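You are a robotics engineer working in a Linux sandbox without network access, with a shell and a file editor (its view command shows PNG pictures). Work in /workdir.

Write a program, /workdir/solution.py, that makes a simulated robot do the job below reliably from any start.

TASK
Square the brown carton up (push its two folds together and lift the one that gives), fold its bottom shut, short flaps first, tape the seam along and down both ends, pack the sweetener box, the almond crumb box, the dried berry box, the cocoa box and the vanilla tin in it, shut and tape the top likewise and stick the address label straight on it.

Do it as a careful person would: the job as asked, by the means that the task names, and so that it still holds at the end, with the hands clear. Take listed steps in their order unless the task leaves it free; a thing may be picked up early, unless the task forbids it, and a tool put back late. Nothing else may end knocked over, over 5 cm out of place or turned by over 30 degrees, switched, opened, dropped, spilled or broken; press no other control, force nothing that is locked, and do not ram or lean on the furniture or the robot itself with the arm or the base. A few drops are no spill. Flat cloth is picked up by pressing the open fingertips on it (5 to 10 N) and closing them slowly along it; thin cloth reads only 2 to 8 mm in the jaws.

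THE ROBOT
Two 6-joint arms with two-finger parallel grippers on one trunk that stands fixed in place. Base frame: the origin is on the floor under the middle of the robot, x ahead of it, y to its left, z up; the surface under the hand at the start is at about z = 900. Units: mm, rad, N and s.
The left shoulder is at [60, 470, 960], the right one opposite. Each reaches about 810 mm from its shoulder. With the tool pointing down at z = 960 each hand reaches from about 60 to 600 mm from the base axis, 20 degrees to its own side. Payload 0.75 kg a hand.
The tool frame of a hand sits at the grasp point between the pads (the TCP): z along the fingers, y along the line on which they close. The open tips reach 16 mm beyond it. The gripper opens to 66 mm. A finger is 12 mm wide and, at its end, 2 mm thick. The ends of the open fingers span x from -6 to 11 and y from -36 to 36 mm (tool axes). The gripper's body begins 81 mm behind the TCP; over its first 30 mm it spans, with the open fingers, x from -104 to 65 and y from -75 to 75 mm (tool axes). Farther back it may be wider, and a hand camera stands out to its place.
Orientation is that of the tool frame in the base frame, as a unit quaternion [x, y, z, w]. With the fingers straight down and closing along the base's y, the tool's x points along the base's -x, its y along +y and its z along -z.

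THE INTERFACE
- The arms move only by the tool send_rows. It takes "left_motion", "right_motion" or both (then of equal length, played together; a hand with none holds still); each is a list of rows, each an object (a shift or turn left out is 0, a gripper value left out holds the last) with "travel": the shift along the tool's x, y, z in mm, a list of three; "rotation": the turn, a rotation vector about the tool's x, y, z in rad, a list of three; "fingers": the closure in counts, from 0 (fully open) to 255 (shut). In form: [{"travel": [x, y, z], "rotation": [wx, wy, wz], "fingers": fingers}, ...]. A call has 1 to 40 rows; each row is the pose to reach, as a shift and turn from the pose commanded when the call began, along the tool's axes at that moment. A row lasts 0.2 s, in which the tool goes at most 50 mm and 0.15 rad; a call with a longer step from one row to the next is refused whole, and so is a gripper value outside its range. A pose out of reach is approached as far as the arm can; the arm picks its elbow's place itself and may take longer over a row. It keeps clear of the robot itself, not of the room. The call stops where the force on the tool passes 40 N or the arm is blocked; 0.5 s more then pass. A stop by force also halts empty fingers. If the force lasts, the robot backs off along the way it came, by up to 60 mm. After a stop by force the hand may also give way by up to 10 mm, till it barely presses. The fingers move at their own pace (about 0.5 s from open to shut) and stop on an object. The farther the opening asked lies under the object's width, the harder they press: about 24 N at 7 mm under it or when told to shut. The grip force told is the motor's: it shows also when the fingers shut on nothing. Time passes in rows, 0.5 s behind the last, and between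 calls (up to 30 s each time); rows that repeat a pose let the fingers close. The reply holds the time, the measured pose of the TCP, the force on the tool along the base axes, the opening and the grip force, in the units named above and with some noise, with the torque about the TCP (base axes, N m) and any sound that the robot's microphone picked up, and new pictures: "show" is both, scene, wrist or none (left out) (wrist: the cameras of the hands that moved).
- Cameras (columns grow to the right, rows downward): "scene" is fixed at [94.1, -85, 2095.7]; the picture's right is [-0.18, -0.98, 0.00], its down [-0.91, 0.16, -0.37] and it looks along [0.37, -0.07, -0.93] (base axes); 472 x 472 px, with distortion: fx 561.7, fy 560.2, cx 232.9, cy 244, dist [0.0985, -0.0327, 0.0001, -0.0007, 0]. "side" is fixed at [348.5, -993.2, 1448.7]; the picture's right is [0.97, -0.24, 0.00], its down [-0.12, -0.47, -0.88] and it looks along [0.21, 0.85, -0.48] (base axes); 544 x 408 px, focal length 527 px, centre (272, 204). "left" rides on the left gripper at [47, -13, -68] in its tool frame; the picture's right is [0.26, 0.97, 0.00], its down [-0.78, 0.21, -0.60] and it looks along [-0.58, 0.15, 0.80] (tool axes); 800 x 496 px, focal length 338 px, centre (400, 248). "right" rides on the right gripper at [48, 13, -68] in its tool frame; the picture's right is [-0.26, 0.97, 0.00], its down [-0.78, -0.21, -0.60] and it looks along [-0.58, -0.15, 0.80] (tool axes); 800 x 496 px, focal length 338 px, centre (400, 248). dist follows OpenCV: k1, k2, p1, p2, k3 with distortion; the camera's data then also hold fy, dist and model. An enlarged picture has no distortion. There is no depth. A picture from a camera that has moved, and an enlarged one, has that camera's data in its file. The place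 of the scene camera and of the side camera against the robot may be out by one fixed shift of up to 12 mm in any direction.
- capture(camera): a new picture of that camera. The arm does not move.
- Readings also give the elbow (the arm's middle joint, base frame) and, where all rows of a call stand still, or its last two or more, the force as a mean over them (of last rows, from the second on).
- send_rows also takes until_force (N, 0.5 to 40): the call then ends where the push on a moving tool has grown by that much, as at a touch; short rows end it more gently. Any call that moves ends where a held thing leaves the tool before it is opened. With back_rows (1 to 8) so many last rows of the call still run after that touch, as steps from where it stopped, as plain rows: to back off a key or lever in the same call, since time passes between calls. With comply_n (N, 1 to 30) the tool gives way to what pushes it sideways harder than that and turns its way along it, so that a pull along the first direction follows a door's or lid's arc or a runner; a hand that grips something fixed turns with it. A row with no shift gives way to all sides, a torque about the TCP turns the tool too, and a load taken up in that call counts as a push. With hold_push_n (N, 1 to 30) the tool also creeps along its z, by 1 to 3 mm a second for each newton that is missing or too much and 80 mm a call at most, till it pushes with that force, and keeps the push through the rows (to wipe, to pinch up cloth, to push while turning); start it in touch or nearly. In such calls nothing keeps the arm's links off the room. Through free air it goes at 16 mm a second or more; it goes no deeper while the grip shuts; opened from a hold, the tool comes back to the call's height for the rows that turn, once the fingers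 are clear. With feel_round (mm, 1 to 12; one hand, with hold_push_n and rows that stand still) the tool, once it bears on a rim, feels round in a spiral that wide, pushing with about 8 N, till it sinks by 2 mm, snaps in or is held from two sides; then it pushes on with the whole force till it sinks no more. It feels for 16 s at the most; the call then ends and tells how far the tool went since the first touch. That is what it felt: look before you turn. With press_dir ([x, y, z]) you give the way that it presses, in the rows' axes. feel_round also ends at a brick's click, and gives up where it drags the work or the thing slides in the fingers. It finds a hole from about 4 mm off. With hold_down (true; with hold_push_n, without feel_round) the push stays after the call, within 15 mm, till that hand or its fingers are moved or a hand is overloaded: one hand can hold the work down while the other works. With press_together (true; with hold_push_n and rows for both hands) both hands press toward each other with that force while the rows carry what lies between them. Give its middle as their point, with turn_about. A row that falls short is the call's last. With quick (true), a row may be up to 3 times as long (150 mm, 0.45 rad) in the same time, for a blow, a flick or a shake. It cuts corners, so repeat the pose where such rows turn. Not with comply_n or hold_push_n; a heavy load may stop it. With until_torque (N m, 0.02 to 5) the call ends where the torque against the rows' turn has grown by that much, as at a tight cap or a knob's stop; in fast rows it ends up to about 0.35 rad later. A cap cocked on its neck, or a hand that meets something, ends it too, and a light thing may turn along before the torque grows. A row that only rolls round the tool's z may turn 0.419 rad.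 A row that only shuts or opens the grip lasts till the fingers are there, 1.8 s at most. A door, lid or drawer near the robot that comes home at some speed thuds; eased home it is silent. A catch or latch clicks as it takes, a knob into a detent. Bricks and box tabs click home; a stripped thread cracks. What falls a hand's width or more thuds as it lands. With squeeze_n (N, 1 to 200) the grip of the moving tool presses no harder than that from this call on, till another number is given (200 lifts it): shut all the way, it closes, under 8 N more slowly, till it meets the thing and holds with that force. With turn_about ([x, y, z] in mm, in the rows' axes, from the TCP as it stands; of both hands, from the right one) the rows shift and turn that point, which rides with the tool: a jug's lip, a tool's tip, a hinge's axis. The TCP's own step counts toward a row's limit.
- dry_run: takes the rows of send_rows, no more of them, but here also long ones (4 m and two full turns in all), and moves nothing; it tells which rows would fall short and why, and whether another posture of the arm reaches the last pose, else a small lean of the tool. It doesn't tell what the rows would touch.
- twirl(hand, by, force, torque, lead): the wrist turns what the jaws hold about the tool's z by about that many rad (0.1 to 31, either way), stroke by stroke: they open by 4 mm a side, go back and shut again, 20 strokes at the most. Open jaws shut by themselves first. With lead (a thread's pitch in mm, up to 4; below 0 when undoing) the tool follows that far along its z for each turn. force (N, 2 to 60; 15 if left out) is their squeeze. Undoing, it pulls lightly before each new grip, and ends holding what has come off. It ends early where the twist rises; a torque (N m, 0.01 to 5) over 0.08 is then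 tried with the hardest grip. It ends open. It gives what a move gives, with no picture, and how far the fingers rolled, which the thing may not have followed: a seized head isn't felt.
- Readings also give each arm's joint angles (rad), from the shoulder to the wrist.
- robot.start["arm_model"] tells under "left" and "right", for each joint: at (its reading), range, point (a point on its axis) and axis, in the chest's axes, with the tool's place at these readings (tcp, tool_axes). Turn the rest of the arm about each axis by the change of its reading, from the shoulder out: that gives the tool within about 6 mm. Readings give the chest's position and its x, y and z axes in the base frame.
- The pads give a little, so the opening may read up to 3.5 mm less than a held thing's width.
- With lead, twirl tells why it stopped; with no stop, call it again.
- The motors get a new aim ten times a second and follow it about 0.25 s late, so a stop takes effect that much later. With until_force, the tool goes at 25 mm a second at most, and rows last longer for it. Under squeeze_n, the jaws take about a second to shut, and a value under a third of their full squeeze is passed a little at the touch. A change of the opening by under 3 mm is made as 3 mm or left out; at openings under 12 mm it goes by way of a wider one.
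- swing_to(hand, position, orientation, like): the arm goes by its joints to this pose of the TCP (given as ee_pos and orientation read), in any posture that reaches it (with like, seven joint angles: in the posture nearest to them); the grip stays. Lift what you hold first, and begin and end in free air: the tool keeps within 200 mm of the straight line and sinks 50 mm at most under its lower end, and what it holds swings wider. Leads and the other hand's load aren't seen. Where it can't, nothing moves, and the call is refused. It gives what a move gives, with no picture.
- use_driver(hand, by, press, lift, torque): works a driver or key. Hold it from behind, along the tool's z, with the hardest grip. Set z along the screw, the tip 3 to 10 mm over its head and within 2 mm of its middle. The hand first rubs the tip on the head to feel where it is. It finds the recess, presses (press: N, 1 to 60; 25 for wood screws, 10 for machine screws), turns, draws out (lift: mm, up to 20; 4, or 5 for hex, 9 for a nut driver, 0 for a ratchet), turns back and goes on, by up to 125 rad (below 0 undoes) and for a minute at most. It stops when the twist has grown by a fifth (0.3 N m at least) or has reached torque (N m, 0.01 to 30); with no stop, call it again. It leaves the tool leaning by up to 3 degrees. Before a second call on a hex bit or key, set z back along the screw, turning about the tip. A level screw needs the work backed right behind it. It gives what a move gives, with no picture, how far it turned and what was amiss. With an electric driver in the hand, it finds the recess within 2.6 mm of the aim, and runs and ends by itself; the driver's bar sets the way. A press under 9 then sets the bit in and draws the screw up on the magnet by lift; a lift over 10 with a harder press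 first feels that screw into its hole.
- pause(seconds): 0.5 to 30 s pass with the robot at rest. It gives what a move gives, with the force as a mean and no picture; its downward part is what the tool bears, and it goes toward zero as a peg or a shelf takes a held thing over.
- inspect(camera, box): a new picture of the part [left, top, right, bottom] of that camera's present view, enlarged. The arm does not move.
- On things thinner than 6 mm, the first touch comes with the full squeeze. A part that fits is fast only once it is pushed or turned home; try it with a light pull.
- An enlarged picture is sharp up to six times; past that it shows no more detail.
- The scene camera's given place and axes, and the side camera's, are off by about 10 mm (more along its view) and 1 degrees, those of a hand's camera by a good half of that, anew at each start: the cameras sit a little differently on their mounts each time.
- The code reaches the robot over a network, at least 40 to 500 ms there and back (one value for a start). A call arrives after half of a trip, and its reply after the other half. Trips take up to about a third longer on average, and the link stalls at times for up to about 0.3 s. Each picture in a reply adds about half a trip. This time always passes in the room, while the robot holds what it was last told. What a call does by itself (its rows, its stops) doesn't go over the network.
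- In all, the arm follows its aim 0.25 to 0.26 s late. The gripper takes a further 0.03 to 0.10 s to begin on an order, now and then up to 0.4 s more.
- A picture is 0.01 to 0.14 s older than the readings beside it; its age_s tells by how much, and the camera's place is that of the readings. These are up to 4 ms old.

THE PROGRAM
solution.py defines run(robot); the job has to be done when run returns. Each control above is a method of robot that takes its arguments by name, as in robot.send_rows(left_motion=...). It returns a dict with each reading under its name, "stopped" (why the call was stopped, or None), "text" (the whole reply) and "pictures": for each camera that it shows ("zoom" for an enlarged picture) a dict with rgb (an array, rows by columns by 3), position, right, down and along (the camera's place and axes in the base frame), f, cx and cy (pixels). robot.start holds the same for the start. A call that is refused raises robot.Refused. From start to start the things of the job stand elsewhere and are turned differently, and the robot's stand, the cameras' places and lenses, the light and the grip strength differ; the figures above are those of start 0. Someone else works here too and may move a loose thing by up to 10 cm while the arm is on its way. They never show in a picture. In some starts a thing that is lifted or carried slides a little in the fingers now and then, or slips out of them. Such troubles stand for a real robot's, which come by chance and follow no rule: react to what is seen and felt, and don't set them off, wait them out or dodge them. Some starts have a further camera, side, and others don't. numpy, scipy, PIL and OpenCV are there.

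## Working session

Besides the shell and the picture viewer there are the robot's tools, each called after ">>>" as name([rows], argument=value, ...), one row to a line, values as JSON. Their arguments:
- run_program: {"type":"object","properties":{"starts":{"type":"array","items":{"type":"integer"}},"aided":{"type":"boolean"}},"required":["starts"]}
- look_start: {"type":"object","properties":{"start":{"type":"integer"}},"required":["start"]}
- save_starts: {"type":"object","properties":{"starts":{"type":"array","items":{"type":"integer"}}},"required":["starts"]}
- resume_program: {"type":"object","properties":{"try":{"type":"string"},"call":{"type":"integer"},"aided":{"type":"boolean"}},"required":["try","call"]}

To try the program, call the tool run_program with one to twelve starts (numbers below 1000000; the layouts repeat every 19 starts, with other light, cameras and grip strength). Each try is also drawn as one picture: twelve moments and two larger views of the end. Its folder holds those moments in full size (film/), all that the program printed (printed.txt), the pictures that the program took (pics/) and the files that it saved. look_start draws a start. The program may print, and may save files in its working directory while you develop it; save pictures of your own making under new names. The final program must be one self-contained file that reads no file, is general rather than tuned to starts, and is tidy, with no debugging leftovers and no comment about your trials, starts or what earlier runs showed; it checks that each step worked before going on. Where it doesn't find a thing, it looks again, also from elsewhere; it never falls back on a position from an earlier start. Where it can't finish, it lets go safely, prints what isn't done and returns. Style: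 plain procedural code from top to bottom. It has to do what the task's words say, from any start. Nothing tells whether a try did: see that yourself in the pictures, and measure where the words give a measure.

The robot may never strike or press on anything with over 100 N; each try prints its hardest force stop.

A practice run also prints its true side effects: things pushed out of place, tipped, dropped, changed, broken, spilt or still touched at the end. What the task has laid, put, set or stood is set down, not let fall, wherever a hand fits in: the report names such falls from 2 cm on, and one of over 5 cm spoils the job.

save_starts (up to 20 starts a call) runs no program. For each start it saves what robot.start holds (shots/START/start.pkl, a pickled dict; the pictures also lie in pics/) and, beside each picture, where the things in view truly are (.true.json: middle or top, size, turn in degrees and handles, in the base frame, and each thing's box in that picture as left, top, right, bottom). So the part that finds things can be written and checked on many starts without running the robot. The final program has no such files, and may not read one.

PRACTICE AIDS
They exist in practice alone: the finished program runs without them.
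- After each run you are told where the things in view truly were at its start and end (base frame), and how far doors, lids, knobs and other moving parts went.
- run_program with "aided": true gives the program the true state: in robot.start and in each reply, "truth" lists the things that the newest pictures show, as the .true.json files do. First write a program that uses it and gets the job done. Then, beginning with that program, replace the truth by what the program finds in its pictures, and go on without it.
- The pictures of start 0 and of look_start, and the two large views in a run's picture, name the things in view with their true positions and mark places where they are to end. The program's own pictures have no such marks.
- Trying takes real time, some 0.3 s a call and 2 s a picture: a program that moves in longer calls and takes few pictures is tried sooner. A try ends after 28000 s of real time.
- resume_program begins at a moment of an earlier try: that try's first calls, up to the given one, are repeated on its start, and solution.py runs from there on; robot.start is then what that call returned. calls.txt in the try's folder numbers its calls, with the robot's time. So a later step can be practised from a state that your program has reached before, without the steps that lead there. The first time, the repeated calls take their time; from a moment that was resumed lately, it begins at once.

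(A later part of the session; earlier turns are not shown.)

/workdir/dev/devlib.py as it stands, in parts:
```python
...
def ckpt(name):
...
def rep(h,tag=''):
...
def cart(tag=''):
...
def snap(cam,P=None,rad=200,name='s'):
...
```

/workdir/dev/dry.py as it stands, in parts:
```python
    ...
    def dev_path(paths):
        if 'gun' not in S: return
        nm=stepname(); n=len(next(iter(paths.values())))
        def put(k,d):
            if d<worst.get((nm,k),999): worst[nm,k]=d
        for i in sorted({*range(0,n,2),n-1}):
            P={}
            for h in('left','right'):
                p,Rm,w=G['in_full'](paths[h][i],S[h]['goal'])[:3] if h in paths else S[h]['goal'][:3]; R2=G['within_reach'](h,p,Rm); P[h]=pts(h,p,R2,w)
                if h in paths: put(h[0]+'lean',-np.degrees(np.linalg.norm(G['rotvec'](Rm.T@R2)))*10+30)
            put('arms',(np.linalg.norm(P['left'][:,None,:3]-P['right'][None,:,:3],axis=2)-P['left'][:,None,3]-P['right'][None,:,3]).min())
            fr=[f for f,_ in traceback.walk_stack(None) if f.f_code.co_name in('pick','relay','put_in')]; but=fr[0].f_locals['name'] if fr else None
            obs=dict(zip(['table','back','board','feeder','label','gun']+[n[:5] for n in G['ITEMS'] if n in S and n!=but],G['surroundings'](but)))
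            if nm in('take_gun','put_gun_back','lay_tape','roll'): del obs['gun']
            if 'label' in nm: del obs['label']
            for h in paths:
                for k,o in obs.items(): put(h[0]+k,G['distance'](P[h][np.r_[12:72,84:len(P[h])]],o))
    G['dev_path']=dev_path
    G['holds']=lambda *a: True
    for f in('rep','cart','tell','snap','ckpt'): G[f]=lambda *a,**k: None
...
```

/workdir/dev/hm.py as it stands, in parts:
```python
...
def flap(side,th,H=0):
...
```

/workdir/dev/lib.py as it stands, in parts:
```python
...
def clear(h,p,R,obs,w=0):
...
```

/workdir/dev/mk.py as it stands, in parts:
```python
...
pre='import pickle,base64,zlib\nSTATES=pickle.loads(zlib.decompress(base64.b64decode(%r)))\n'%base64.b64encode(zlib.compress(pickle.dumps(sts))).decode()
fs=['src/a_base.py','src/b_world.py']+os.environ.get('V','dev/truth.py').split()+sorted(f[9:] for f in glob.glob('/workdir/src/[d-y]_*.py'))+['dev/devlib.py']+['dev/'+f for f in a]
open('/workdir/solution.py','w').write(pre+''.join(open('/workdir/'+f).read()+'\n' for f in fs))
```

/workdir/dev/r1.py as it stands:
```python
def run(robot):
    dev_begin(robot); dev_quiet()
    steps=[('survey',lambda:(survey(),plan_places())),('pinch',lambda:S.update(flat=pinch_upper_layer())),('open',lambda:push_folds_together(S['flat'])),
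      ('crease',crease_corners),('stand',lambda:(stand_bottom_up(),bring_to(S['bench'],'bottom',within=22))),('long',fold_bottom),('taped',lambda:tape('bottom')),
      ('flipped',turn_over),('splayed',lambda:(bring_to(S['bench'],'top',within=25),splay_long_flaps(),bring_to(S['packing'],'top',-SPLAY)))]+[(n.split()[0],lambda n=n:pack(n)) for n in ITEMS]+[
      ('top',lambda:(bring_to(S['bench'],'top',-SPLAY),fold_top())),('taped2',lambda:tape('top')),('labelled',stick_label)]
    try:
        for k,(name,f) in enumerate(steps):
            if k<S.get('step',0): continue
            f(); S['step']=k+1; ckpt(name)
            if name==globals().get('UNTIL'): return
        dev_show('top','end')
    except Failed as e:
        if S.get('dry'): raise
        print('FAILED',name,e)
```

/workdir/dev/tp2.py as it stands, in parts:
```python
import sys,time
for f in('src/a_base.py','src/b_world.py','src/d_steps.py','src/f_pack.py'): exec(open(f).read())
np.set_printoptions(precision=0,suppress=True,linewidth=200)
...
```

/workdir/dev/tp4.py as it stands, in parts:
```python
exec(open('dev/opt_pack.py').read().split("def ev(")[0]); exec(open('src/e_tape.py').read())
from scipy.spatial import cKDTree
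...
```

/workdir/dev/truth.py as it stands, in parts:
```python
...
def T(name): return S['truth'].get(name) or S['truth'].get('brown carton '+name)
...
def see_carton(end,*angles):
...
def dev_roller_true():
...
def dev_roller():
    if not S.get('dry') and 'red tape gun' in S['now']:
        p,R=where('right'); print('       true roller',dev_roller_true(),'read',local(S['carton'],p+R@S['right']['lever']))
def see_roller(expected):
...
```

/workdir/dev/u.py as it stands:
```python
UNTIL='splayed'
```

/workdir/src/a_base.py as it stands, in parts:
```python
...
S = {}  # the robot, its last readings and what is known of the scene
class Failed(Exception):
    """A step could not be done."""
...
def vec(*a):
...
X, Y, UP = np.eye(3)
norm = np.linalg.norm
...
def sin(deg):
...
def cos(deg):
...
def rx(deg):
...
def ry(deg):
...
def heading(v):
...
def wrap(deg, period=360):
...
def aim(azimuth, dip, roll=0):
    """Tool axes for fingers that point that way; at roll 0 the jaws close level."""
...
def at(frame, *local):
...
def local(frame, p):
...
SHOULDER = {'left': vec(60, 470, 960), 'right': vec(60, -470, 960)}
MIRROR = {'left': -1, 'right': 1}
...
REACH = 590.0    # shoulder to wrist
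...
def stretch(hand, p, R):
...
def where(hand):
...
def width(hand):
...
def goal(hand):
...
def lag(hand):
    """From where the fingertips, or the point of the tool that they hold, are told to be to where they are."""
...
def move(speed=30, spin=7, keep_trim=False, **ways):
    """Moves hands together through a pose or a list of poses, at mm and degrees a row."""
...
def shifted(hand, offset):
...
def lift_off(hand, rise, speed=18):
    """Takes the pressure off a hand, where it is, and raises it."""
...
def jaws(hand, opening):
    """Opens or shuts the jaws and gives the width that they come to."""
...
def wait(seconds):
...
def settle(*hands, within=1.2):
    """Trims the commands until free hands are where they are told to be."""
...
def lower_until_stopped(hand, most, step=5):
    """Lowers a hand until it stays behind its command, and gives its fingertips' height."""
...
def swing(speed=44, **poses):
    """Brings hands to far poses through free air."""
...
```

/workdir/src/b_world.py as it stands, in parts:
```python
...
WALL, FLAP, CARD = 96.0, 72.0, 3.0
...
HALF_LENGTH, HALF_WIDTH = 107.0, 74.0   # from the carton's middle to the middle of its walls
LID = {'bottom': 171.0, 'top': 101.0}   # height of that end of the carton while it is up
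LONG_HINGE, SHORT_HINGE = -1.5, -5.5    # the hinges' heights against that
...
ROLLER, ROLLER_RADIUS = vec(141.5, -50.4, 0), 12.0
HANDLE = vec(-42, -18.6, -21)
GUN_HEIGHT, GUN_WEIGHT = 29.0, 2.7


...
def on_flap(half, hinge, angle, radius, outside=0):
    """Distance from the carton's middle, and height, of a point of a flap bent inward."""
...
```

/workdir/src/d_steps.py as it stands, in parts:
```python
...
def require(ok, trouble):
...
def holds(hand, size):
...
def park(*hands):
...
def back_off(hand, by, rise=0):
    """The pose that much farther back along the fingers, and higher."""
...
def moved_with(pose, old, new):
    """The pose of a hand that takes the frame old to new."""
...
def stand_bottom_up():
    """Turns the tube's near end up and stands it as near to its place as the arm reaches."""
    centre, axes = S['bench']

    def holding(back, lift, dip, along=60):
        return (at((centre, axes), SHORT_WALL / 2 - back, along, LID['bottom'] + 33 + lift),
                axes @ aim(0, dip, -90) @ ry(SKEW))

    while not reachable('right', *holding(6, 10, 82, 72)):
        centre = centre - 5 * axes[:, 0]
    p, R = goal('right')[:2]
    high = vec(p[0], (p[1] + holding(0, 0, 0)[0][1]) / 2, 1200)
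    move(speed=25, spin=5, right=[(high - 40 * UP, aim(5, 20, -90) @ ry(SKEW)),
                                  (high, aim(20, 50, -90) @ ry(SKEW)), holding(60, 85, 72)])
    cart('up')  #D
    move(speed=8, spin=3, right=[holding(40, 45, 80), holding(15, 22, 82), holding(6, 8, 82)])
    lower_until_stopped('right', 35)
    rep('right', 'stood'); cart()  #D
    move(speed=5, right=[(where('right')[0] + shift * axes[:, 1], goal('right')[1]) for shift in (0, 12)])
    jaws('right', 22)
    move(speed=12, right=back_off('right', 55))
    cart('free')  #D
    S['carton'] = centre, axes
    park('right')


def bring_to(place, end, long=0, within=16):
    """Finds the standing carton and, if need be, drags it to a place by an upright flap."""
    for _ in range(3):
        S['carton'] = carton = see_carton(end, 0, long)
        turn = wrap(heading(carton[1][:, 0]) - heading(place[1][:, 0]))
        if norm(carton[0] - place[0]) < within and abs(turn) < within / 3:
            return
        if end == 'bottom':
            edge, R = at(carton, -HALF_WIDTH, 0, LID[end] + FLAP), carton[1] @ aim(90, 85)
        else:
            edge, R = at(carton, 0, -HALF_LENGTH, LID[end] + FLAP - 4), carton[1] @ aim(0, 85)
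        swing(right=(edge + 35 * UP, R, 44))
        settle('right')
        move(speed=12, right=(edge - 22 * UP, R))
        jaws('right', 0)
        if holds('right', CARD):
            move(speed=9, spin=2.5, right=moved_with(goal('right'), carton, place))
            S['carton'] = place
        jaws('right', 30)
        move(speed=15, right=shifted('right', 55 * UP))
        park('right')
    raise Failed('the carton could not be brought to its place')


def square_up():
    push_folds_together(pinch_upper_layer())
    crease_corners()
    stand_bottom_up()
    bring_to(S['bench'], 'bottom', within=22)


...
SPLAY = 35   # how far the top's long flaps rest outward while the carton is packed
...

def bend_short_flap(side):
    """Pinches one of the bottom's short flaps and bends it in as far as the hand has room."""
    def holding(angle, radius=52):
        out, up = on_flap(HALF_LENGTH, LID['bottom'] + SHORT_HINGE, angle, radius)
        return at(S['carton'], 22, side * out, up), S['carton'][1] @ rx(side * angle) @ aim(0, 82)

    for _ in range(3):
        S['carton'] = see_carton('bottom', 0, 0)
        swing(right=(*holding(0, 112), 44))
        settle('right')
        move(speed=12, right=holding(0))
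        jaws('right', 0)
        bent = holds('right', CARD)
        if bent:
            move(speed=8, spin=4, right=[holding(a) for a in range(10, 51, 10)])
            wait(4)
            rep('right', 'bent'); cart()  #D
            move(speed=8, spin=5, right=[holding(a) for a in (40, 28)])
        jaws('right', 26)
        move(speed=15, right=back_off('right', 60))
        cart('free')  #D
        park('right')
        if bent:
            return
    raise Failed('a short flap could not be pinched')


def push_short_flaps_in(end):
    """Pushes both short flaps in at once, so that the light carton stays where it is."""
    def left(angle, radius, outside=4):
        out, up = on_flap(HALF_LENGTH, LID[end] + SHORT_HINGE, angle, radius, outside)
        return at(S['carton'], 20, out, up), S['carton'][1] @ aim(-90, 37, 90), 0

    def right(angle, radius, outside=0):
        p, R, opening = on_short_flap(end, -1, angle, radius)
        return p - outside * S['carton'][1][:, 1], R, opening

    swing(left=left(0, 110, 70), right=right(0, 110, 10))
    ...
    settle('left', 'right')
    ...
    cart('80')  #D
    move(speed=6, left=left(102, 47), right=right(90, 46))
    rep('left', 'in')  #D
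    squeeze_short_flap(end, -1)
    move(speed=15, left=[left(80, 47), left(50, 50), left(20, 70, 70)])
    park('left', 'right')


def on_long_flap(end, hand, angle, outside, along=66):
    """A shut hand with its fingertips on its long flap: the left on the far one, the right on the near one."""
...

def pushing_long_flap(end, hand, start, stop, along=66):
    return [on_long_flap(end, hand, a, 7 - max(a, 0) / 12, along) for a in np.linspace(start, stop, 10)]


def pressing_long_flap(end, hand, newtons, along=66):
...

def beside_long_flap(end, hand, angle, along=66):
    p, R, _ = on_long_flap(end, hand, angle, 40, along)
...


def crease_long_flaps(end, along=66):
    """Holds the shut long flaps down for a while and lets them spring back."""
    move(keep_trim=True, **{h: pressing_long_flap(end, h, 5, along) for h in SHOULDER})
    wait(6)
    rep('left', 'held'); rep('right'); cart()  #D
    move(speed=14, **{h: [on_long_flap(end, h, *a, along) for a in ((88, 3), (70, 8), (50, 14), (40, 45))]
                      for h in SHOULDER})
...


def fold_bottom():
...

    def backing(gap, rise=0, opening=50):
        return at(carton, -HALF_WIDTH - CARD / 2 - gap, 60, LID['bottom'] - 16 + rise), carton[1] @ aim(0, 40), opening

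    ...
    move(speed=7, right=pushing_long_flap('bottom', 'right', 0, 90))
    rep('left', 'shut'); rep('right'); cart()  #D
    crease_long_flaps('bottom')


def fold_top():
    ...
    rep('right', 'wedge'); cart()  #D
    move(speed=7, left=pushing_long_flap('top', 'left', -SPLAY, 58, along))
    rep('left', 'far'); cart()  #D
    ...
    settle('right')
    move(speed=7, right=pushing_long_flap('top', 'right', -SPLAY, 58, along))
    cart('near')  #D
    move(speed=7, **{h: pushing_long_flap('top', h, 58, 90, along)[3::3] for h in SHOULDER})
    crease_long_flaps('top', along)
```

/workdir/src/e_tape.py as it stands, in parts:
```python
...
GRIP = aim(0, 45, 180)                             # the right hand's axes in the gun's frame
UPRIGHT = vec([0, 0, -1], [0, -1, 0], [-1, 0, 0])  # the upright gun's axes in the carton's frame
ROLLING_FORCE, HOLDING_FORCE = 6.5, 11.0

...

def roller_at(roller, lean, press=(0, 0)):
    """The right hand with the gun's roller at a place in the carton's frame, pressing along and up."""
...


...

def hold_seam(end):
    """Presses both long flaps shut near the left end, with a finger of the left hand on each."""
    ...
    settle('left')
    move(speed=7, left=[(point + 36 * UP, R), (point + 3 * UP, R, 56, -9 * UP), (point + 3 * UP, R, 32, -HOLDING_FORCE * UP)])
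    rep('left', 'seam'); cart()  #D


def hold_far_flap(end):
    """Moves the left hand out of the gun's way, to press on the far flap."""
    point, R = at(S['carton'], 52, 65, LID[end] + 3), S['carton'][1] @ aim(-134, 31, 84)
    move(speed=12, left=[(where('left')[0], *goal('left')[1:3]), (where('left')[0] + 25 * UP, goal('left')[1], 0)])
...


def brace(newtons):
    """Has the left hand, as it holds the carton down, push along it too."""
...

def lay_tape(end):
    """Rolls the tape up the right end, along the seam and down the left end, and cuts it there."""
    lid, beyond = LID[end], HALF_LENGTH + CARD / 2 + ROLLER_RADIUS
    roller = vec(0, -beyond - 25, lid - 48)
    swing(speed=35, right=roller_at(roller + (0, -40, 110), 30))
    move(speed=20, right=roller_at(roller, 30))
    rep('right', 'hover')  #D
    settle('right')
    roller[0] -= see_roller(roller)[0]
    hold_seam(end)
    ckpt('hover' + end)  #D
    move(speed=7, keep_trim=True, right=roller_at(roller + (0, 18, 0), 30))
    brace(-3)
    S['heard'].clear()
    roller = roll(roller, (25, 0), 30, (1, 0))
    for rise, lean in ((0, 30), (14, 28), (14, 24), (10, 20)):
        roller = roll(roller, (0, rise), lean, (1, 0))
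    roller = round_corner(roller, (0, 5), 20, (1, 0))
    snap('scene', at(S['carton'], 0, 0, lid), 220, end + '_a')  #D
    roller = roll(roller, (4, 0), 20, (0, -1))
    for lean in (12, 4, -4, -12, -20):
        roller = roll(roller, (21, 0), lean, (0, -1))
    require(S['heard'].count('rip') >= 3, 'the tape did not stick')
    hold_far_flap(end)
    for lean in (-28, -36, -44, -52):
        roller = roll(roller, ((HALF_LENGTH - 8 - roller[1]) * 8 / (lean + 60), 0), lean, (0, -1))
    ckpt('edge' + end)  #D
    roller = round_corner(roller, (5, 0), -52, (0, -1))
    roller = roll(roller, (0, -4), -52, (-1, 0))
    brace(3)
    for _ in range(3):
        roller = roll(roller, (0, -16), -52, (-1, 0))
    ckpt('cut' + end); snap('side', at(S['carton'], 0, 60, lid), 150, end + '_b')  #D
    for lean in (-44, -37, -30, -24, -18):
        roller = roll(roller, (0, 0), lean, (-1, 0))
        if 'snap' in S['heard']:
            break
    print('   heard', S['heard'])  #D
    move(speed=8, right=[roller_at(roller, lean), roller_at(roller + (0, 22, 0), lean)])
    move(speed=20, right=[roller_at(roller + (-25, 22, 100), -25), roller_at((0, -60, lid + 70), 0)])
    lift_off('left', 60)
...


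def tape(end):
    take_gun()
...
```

View /workdir/pics/m.png

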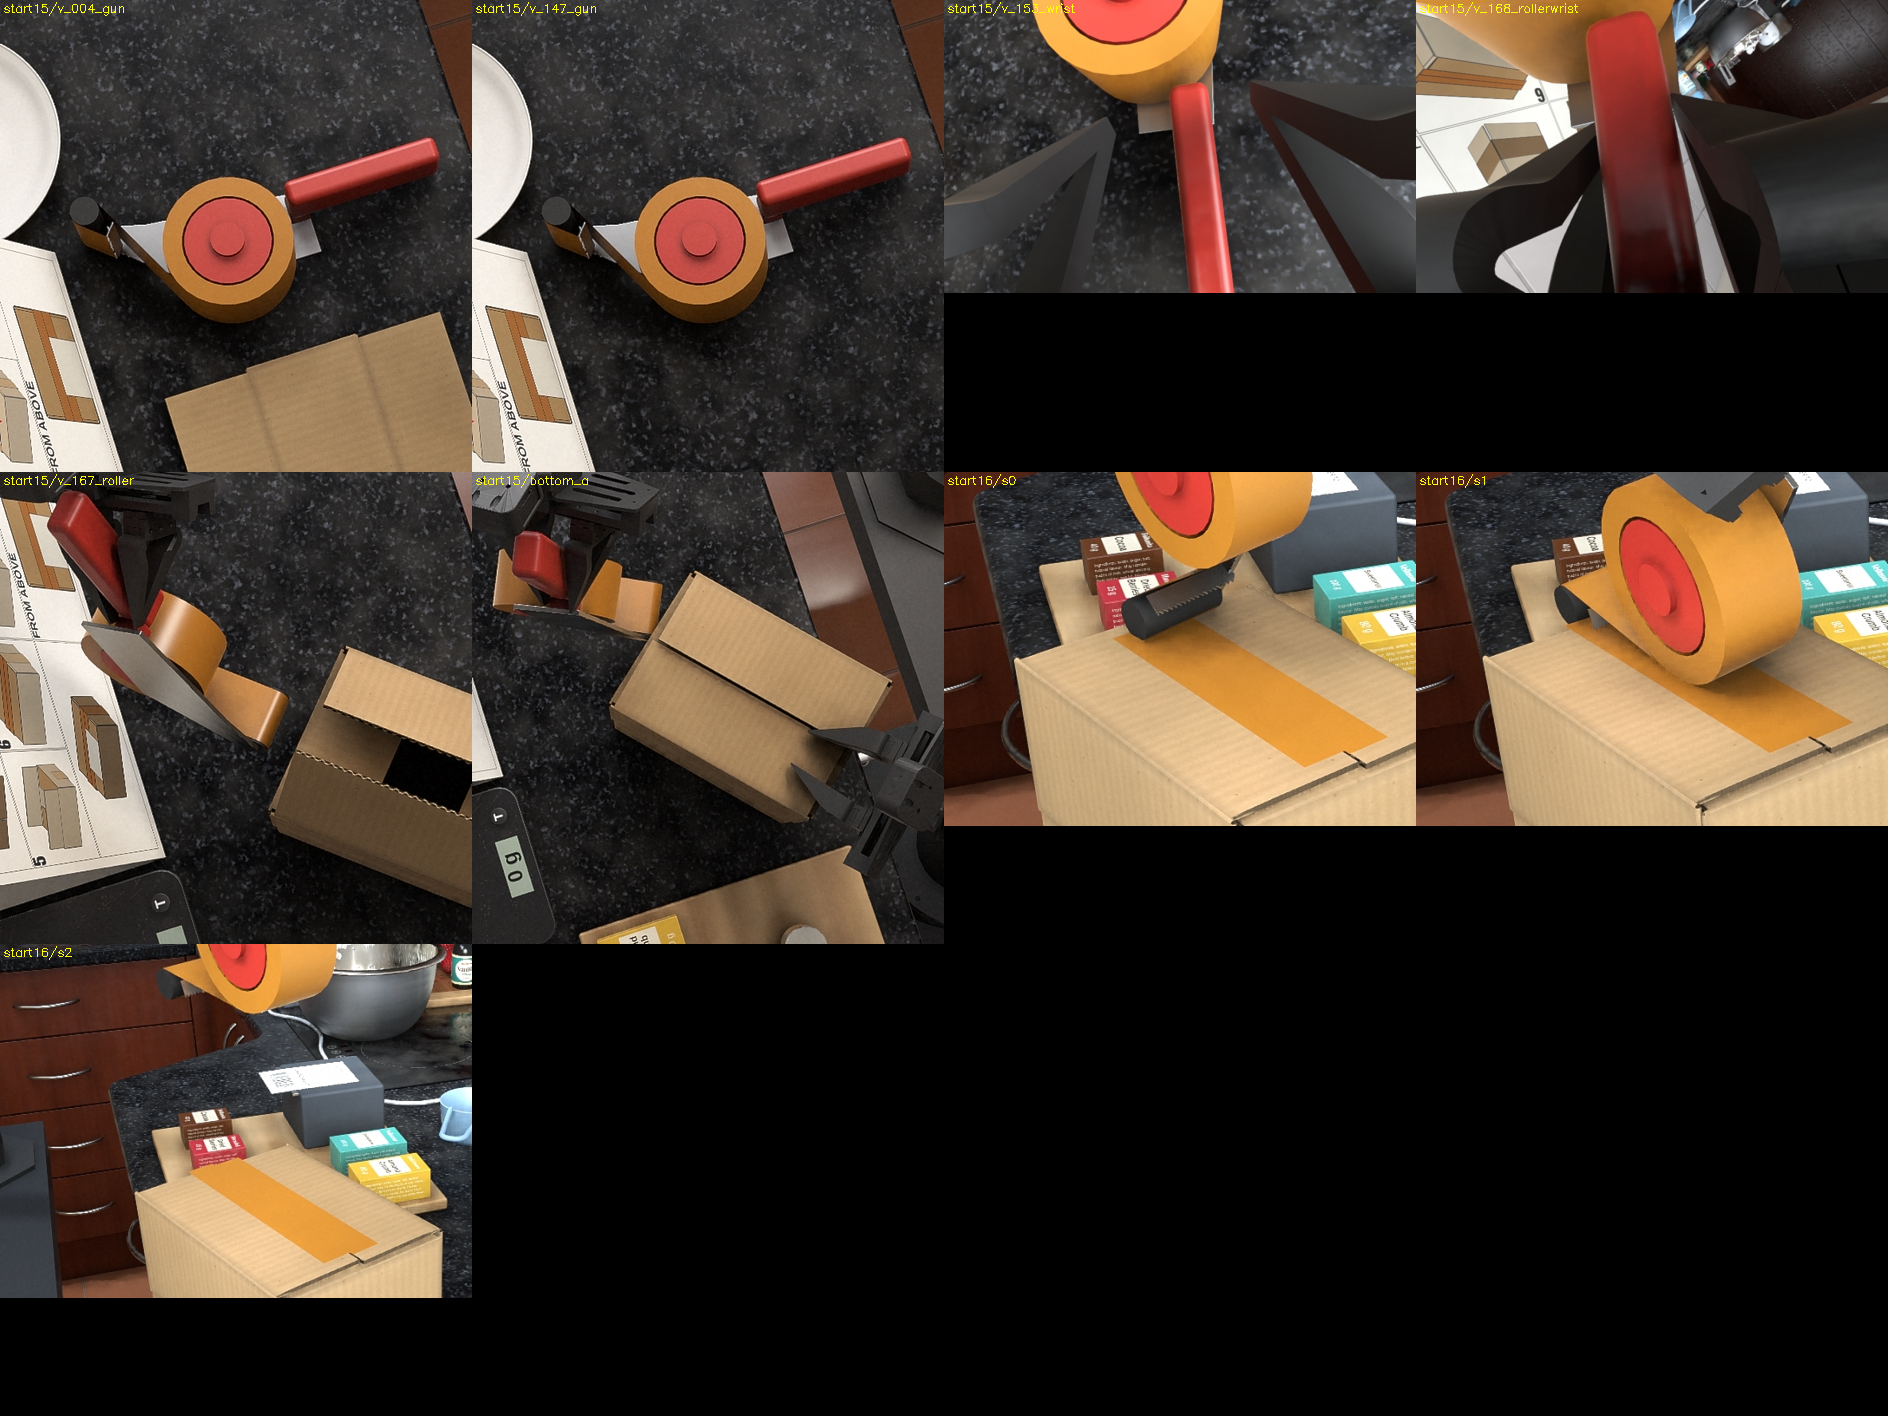

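```bash
cd /workdir
python3 - <<'EOF'
def sub(f,a,b):
    s=open(f).read(); assert s.count(a)>=1,(f,a); open(f,'w').write(s.replace(a,b,1))
def cut(f,a,b,new):
    s=open(f).read(); i=s.index(a); j=s.index(b,i) if b else len(s); open(f,'w').write(s[:i]+new+s[j:])
A,B,D,E,F,G=['src/'+x for x in('a_base.py','b_world.py','d_steps.py','e_tape.py','f_pack.py','g_label.py')]
sub(D,"holding(6, 10, 82, 72)","holding(8, 20, 88, 68)")
cut(D,"    move(speed=8, spin=3, right=[holding(40, 45, 80)","    jaws('right', 22)","""    move(speed=9, spin=3, right=[holding(40, 48, 80), holding(16, 28, 86), holding(8, 20, 88)])
    lower_until_stopped('right', 45, 4)
    rep('right', 'stood'); cart()  #D
    move(speed=5, right=[(where('right')[0] + shift * axes[:, 1], goal('right')[1]) for shift in (0, 8)])
""")
cut(D,"def bring_to","def square_up",'''def bring_to(place, long, within=16):
    """Finds the carton, top up, and if need be drags it to a place by a short flap."""
    for _ in range(3):
        S['carton'] = carton = see_carton('top', 0, long)
        turn = wrap(heading(carton[1][:, 0]) - heading(place[1][:, 0]))
        if norm(carton[0] - place[0]) < within and abs(turn) < within / 3:
            return
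        if pinch_short_flap('top', -1, 0):
            drag_to(place)
        jaws('right', 30)
        move(speed=15, right=shifted('right', 55 * UP))
        park('right')
    raise Failed('the carton could not be brought to its place')


''')
sub(D,"def bring_to",'''def holding_short_flap(end, side, across, angle=0, radius=52):
    out, up = on_flap(HALF_LENGTH, LID[end] + SHORT_HINGE, angle, radius)
    return at(S['carton'], across, side * out, up), S['carton'][1] @ rx(side * angle) @ aim(0, 82)


def pinch_short_flap(end, side, across):
    swing(right=(*holding_short_flap(end, side, across, 0, 108), 44))
    settle('right')
    move(speed=12, right=holding_short_flap(end, side, across))
    jaws('right', 0)
    return holds('right', CARD)


def drag_to(place):
    move(speed=9, spin=2.5, right=moved_with(goal('right'), S['carton'], place))
    S['carton'] = place


def bring_to''')
sub(D,"    bring_to(S['bench'], 'bottom', within=22)\n","")
cut(D,"def bend_short_flap","def push_short_flaps_in",'''def bend_short_flap(side):
    """Pinches one of the bottom's short flaps, draws the carton to its place by it, and bends it half way in."""
    for _ in range(3):
        S['carton'] = see_carton('bottom', 0, 0)
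        bent = pinch_short_flap('bottom', side, 22)
        if bent:
            drag_to(S['bench'])
            move(speed=8, spin=4, right=[holding_short_flap('bottom', side, 22, a) for a in range(10, 51, 10)])
            wait(3)
            rep('right', 'bent'); cart()  #D
            bent = width('right') < 8
            move(speed=9, spin=5, right=[holding_short_flap('bottom', side, 22, a) for a in (40, 28 * bent)])
        jaws('right', 26)
        move(speed=15, right=back_off('right', 60))
        cart('free')  #D
        park('right')
        if bent:
            return
    raise Failed('a short flap would not bend')


''')
sub(D,"""        return at(S['carton'], 20, out, up), S['carton'][1] @ aim(-90, 37, 90), 0
""","""        force = S['carton'][1] @ vec(0, -cos(angle), -sin(angle)) * max(0, angle - 25) / 25
        return at(S['carton'], 20, out, up), S['carton'][1] @ aim(-90, 37, 90), 0, force
""")
sub(D,"left=left(102, 47), right","left=left(100, 47), right")
sub(D,"    move(speed=15, left=[left(80, 47), left(50, 50), left(20, 70, 70)])","    move(speed=15, left=[left(80, 47)[:3], left(50, 50)[:3], left(20, 70, 70)])")
cut(D,"def pushing_long_flap","def beside_long_flap",'''def pushing_long_flap(end, hand, angle, along=66, more=0):
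    """The same, bearing the force with which the flap springs back."""
    inward = S['carton'][1] @ vec(MIRROR[hand] * cos(angle), 0, -sin(angle))
    return *on_long_flap(end, hand, angle, 7 - max(angle, 0) / 18, along), inward * (max(angle, 0) / 14 + more)


''')
sub(D,"pressing_long_flap(end, h, 5, along) for h","pushing_long_flap(end, h, 90, along, 3) for h")
sub(D,"""    wait(6)
    rep('left', 'held')""","""    wait(4)
    rep('left', 'held')""")
cut(D,"    def backing(gap","    rep('left', 'shut')",'''    def backing(gap, rise=0, angle=0):
        return (at(carton, -HALF_WIDTH - CARD / 2 - gap, 60, LID['bottom'] - 16 + rise), carton[1] @ aim(0, 40), 50,
                carton[1][:, 0] * angle / 14 * cos(angle))

    swing(left=beside_long_flap('bottom', 'left', 0), right=backing(60, 110))
    move(speed=20, left=on_long_flap('bottom', 'left', 0, 28), right=backing(22))
    settle('left', 'right')
    move(speed=6, right=backing(0))
    move(speed=7, left=[pushing_long_flap('bottom', 'left', a) for a in range(0, 91, 10)],
         right=[backing(0, 0, a) for a in range(0, 91, 10)])
    move(left=pushing_long_flap('bottom', 'left', 90, more=6))
    rep('left', 'far'); rep('right'); cart()  #D
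    move(speed=20, right=[backing(25), on_long_flap('bottom', 'right', 0, 28)])
    move(speed=7, right=[pushing_long_flap('bottom', 'right', a) for a in range(0, 91, 10)])
''')
sub(D,"left=pushing_long_flap('top', 'left', -SPLAY, 58, along))","left=[pushing_long_flap('top', 'left', a, along) for a in range(-SPLAY, 58, 10)])")
sub(D,"right=pushing_long_flap('top', 'right', -SPLAY, 58, along))","right=[pushing_long_flap('top', 'right', a, along) for a in range(-SPLAY, 58, 10)])")
sub(D,"**{h: pushing_long_flap('top', h, 58, 90, along)[3::3] for h in SHOULDER})","**{h: [pushing_long_flap('top', h, a, along) for a in (66, 78, 90)] for h in SHOULDER})")
sub(E,"ROLLING_FORCE, HOLDING_FORCE = 6.5, 11.0","HOLDING_FORCE = 15.0")
cut(E,"def roller_at","def hold_seam",'''def roller_at(along, height, lean, press=(0, 0), across=0):
    """The right hand with the gun's roller at a place in the carton's frame, pressing along and up.

    The gun gives in the fingers under its weight and under that force, so the hand turns on by as much.
    """
    force = vec(0, *press)
    moment = np.cross(rx(lean) @ UPRIGHT @ (ROLLER - HANDLE), force + GUN_WEIGHT / 2 * UP)[0]
    for tilt in np.arange(0, 12, .5):
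        axes = S['carton'][1] @ ry(-tilt)
        p = at(S['carton'], across - S['miss'], along, height) - axes @ rx(lean) @ UPRIGHT @ (ROLLER - HANDLE)
        R = axes @ rx(lean + moment * GUN_GIVE) @ UPRIGHT @ GRIP
        if stretch('right', p, R) < REACH - 3:
            break
    return p, R, 0, S['carton'][1] @ force


def roll(*steps, speed=7):
    """Takes the roller through some places, and gives how many lengths of tape were heard to come off."""
    before = S['heard'].count('rip')
    move(speed=speed, spin=5, keep_trim=True, right=[roller_at(*step) for step in steps])
    print('   roll', steps[-1], 'lag', lag('right') @ S['carton'][1], 'w', width('right')); dev_roller(); cart()  #D
    require(holds('right', 25), 'the tape gun slipped')
    return S['heard'].count('rip') - before


def stick_on(along, height, lean, direction):
    """Presses the roller on harder and harder until the tape sticks, and gives the force to roll on with."""
    for newtons in (3.5, 5, 6.5, 8, 10):
        press = vec(direction) * newtons
        if roll((along, height, lean, press), speed=6):
            return vec(direction) * (newtons + 1)
    print('   no rip')  #D
    return press * 0.7


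''')
cut(E,"def lay_tape","def tape(",'''def lay_tape(end):
    """Rolls the tape up the right end, along the seam and down the left end, and cuts it there."""
    lid, wall, top = LID[end], HALF_LENGTH + CARD / 2 + ROLLER_RADIUS, LID[end] + ROLLER_RADIUS
    S['miss'] = 0
    swing(speed=35, right=roller_at(-wall - 50, lid + 60, 40))
    move(speed=20, right=roller_at(-wall - 25, lid - 30, 58))
    rep('right', 'hover')  #D
    settle('right')
    S['miss'] = see_roller(vec(0, -wall - 25, lid - 30))[0]
    hold_seam(end)
    ckpt('hover' + end)  #D
    roll((-wall - 8, lid - 42, 58))
    brace(-3)
    S['heard'].clear()
    press = stick_on(-wall, lid - 42, 58, (1, 0))
    roll((-wall, lid - 22, 58, press))
    roll((-wall, lid - 4, 58, press))
    roll((-wall + 2, lid + 12, 55, press / 3), (-wall + 14, top + 12, 45))
    brace(0)
    roll((-wall + 20, top + 12, 6), speed=12)
    press = stick_on(-wall + 20, top, 6, (0, -1))
    snap('scene', at(S['carton'], 0, 0, lid), 220, end + '_a')  #D
    for along in (-70, -40, -10, 15):
        roll((along, top, 0, press))
    require(S['heard'].count('rip') >= 3, 'the tape did not stick')
    hold_far_flap(end)
    for along, lean in ((45, -4), (75, -8), (wall - 20, -12)):
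        roll((along, top, lean, press))
    ckpt('edge' + end)  #D
    roll((wall - 8, top, -20, press / 2), (wall + 2, top + 2, -35), (wall + 8, top - 6, -78), speed=10)
    roll((wall + 6, lid - 14, -78))
    brace(3)
    press = stick_on(wall, lid - 14, -78, (-1, 0))
    roll((wall, lid - 34, -78, press))
    roll((wall, lid - 54, -78, press))
    ckpt('cut' + end); snap('side', at(S['carton'], 0, 60, lid), 150, end + '_b')  #D
    for lean in (-48, -40, -33, -26, -20, -14):
        roll((wall, lid - 54, lean, (-3, 0)), speed=12)
        if 'snap' in S['heard']:
            break
    print('   heard', S['heard'])  #D
    move(speed=10, right=roller_at(wall + 25, lid - 54, lean))
    move(speed=20, right=[roller_at(wall + 25, lid + 45, -25, across=-25), roller_at(-60, lid + 70, 0)])
    lift_off('left', 60)
    cart('taped')  #D
    park('left')
    require('snap' in S['heard'], 'the tape was not cut')


'''+'')
sub(E,"(point + 3 * UP, R, 56, -9 * UP)","(point + 3 * UP, R, 56, -11 * UP)")
sub(E,"at(S['carton'], 52, 65, LID[end] + 3)","at(S['carton'], 50, 65, LID[end] + 3)")
sub(B,"GUN_WEIGHT = 29.0, 2.7","GUN_WEIGHT = 29.0, 2.7\nGUN_GIVE = 0.016   # degrees by which it turns in the fingers for each N mm")
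sub('dev/r1.py',"('stand',lambda:(stand_bottom_up(),bring_to(S['bench'],'bottom',within=22)))","('stand',stand_bottom_up)")
sub('dev/r1.py',"bring_to(S['bench'],'top',within=25)","bring_to(S['bench'],0,25)")
sub('dev/r1.py',"bring_to(S['packing'],'top',-SPLAY)","bring_to(S['packing'],-SPLAY)")
sub('dev/r1.py',"bring_to(S['bench'],'top',-SPLAY)","bring_to(S['bench'],-SPLAY)")
sub('dev/truth.py',"""print('       true roller',dev_roller_true(),'read',local(S['carton'],p+R@S['right']['lever']))""","""t=T('red tape gun'); print('       true roller',dev_roller_true(),'read',local(S['carton'],p+R@S['right']['lever']),'yaw',t['yaw'],'tilt',t['tilt'])""")
sub('dev/dry.py',"if nm in('take_gun','put_gun_back','lay_tape','roll'): del obs['gun']","""if nm in('take_gun','put_gun_back','lay_tape','roll'): del obs['gun']
            if nm in('lay_tape','roll') and 'right' in paths:
                p,Rm=paths['right'][i][:2]; Gm=Rm@G['GRIP'].T; o=p-Gm@G['HANDLE']
                gp=np.array([[*(o+Gm@G['vec'](37+54*np.cos(a),9+54*np.sin(a),z)),0] for a in np.arange(0,6.3,.4) for z in(-29,29)]+[[*(o+Gm@G['vec'](x,-18.6,0)),18] for x in(-140,-100,-60)]+[[*(o+Gm@G['vec'](141.5,-50.4,z)),12] for z in(-20,20)])
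                for k,ob in obs.items(): put('G'+k,G['distance'](gp,ob))
                put('Gleft',(np.linalg.norm(P['left'][:,None,:3]-gp[None,:,:3],axis=2)-P['left'][:,None,3]-gp[None,:,3]).min())""")
EOF
sed -i "/G\['round_corner'\]/d" dev/dry.py; echo "UNTIL=None" > dev/u.py; python3 dev/mk.py r1.py u.py && python3 dev/dry.py 0 1 6 10 15 8
```

```text
0 454 calls 1245s ok squeeze_short_/rlean=12 take_gun/rtable=4 roll/Gleft=5 splay_long_fla/llean=13 pick/llean=8 pick/lalmon=8 relay/llean=8 pick/rlean=12 peel_label/lfeeder=7
1 435 calls 1196s ok lift_off/arms=7 take_gun/rtable=4 roll/Gleft=5 splay_long_fla/llean=17 pick/llean=10 pick/lalmon=8 relay/llean=14 pick/rlean=9 peel_label/lfeeder=7
6 459 calls 1244s ok stand_bottom_u/rlean=7 take_gun/rtable=4 roll/Gleft=5 turn_over/rgun=-4 relay/llean=11 pick/rlean=9 peel_label/lfeeder=7
10 454 calls 1233s ok stand_bottom_u/rlean=7 take_gun/rtable=4 roll/Gleft=5 pick/llean=10 relay/llean=9 peel_label/lfeeder=7
15 441 calls 1211s ok take_gun/rtable=4 roll/Gleft=5 splay_long_fla/llean=17 pick/llean=10 pick/lalmon=8 relay/llean=14 pick/rlean=9 peel_label/lfeeder=7
8 429 calls 1182s ok lift_off/lvanil=10 crease_long_fl/llean=8 take_gun/rtable=4 hold_seam/llean=9 roll/Gleft=2 hold_far_flap/llean=10 splay_long_fla/llean=22 pick/llean=8 pick/lalmon=8 pick/rlean=11 peel_label/lfeeder=7
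```

```bash
cd /workdir; ls; wc -l src/*.py dev/*.py
```

```text
dev
mont.py
pics
runs
shots
show_truth.py
solution.py
src
start0
   432 src/a_base.py
    70 src/b_world.py
   472 src/d_steps.py
   173 src/e_tape.py
   204 src/f_pack.py
    58 src/g_label.py
     4 dev/c16.py
     7 dev/cams.py
    56 dev/devlib.py
    76 dev/dry.py
    13 dev/e1.py
    13 dev/e10.py
    13 dev/e11.py
    21 dev/e12.py
     7 dev/e13.py
     4 dev/e14.py
    17 dev/e15.py
     9 dev/e16.py
    13 dev/e17.py
    13 dev/e18.py
    21 dev/e19.py
    16 dev/e2.py
    13 dev/e20.py
    19 dev/e21.py
    13 dev/e22.py
    11 dev/e23.py
    18 dev/e3.py
    12 dev/e4.py
    33 dev/e5.py
    29 dev/e6.py
    20 dev/e7.py
    23 dev/e8.py
    21 dev/e9.py
    15 dev/fit_k.py
    22 dev/fit_sag.py
    31 dev/g0.py
    50 dev/g1.py
    15 dev/hm.py
    12 dev/k1.py
   240 dev/lib.py
   147 dev/lib0.py
    10 dev/mk.py
    32 dev/opt_pack.py
    17 dev/orth2.py
    16 dev/ortho.py
    15 dev/r1.py
    28 dev/sim.py
    20 dev/tp.py
    15 dev/tp2.py
    11 dev/tp3.py
    27 dev/tp4.py
    12 dev/tp5.py
    79 dev/truth.py
     1 dev/u.py
     9 dev/vshow.py
     7 dev/x1.py
  2755 total
```

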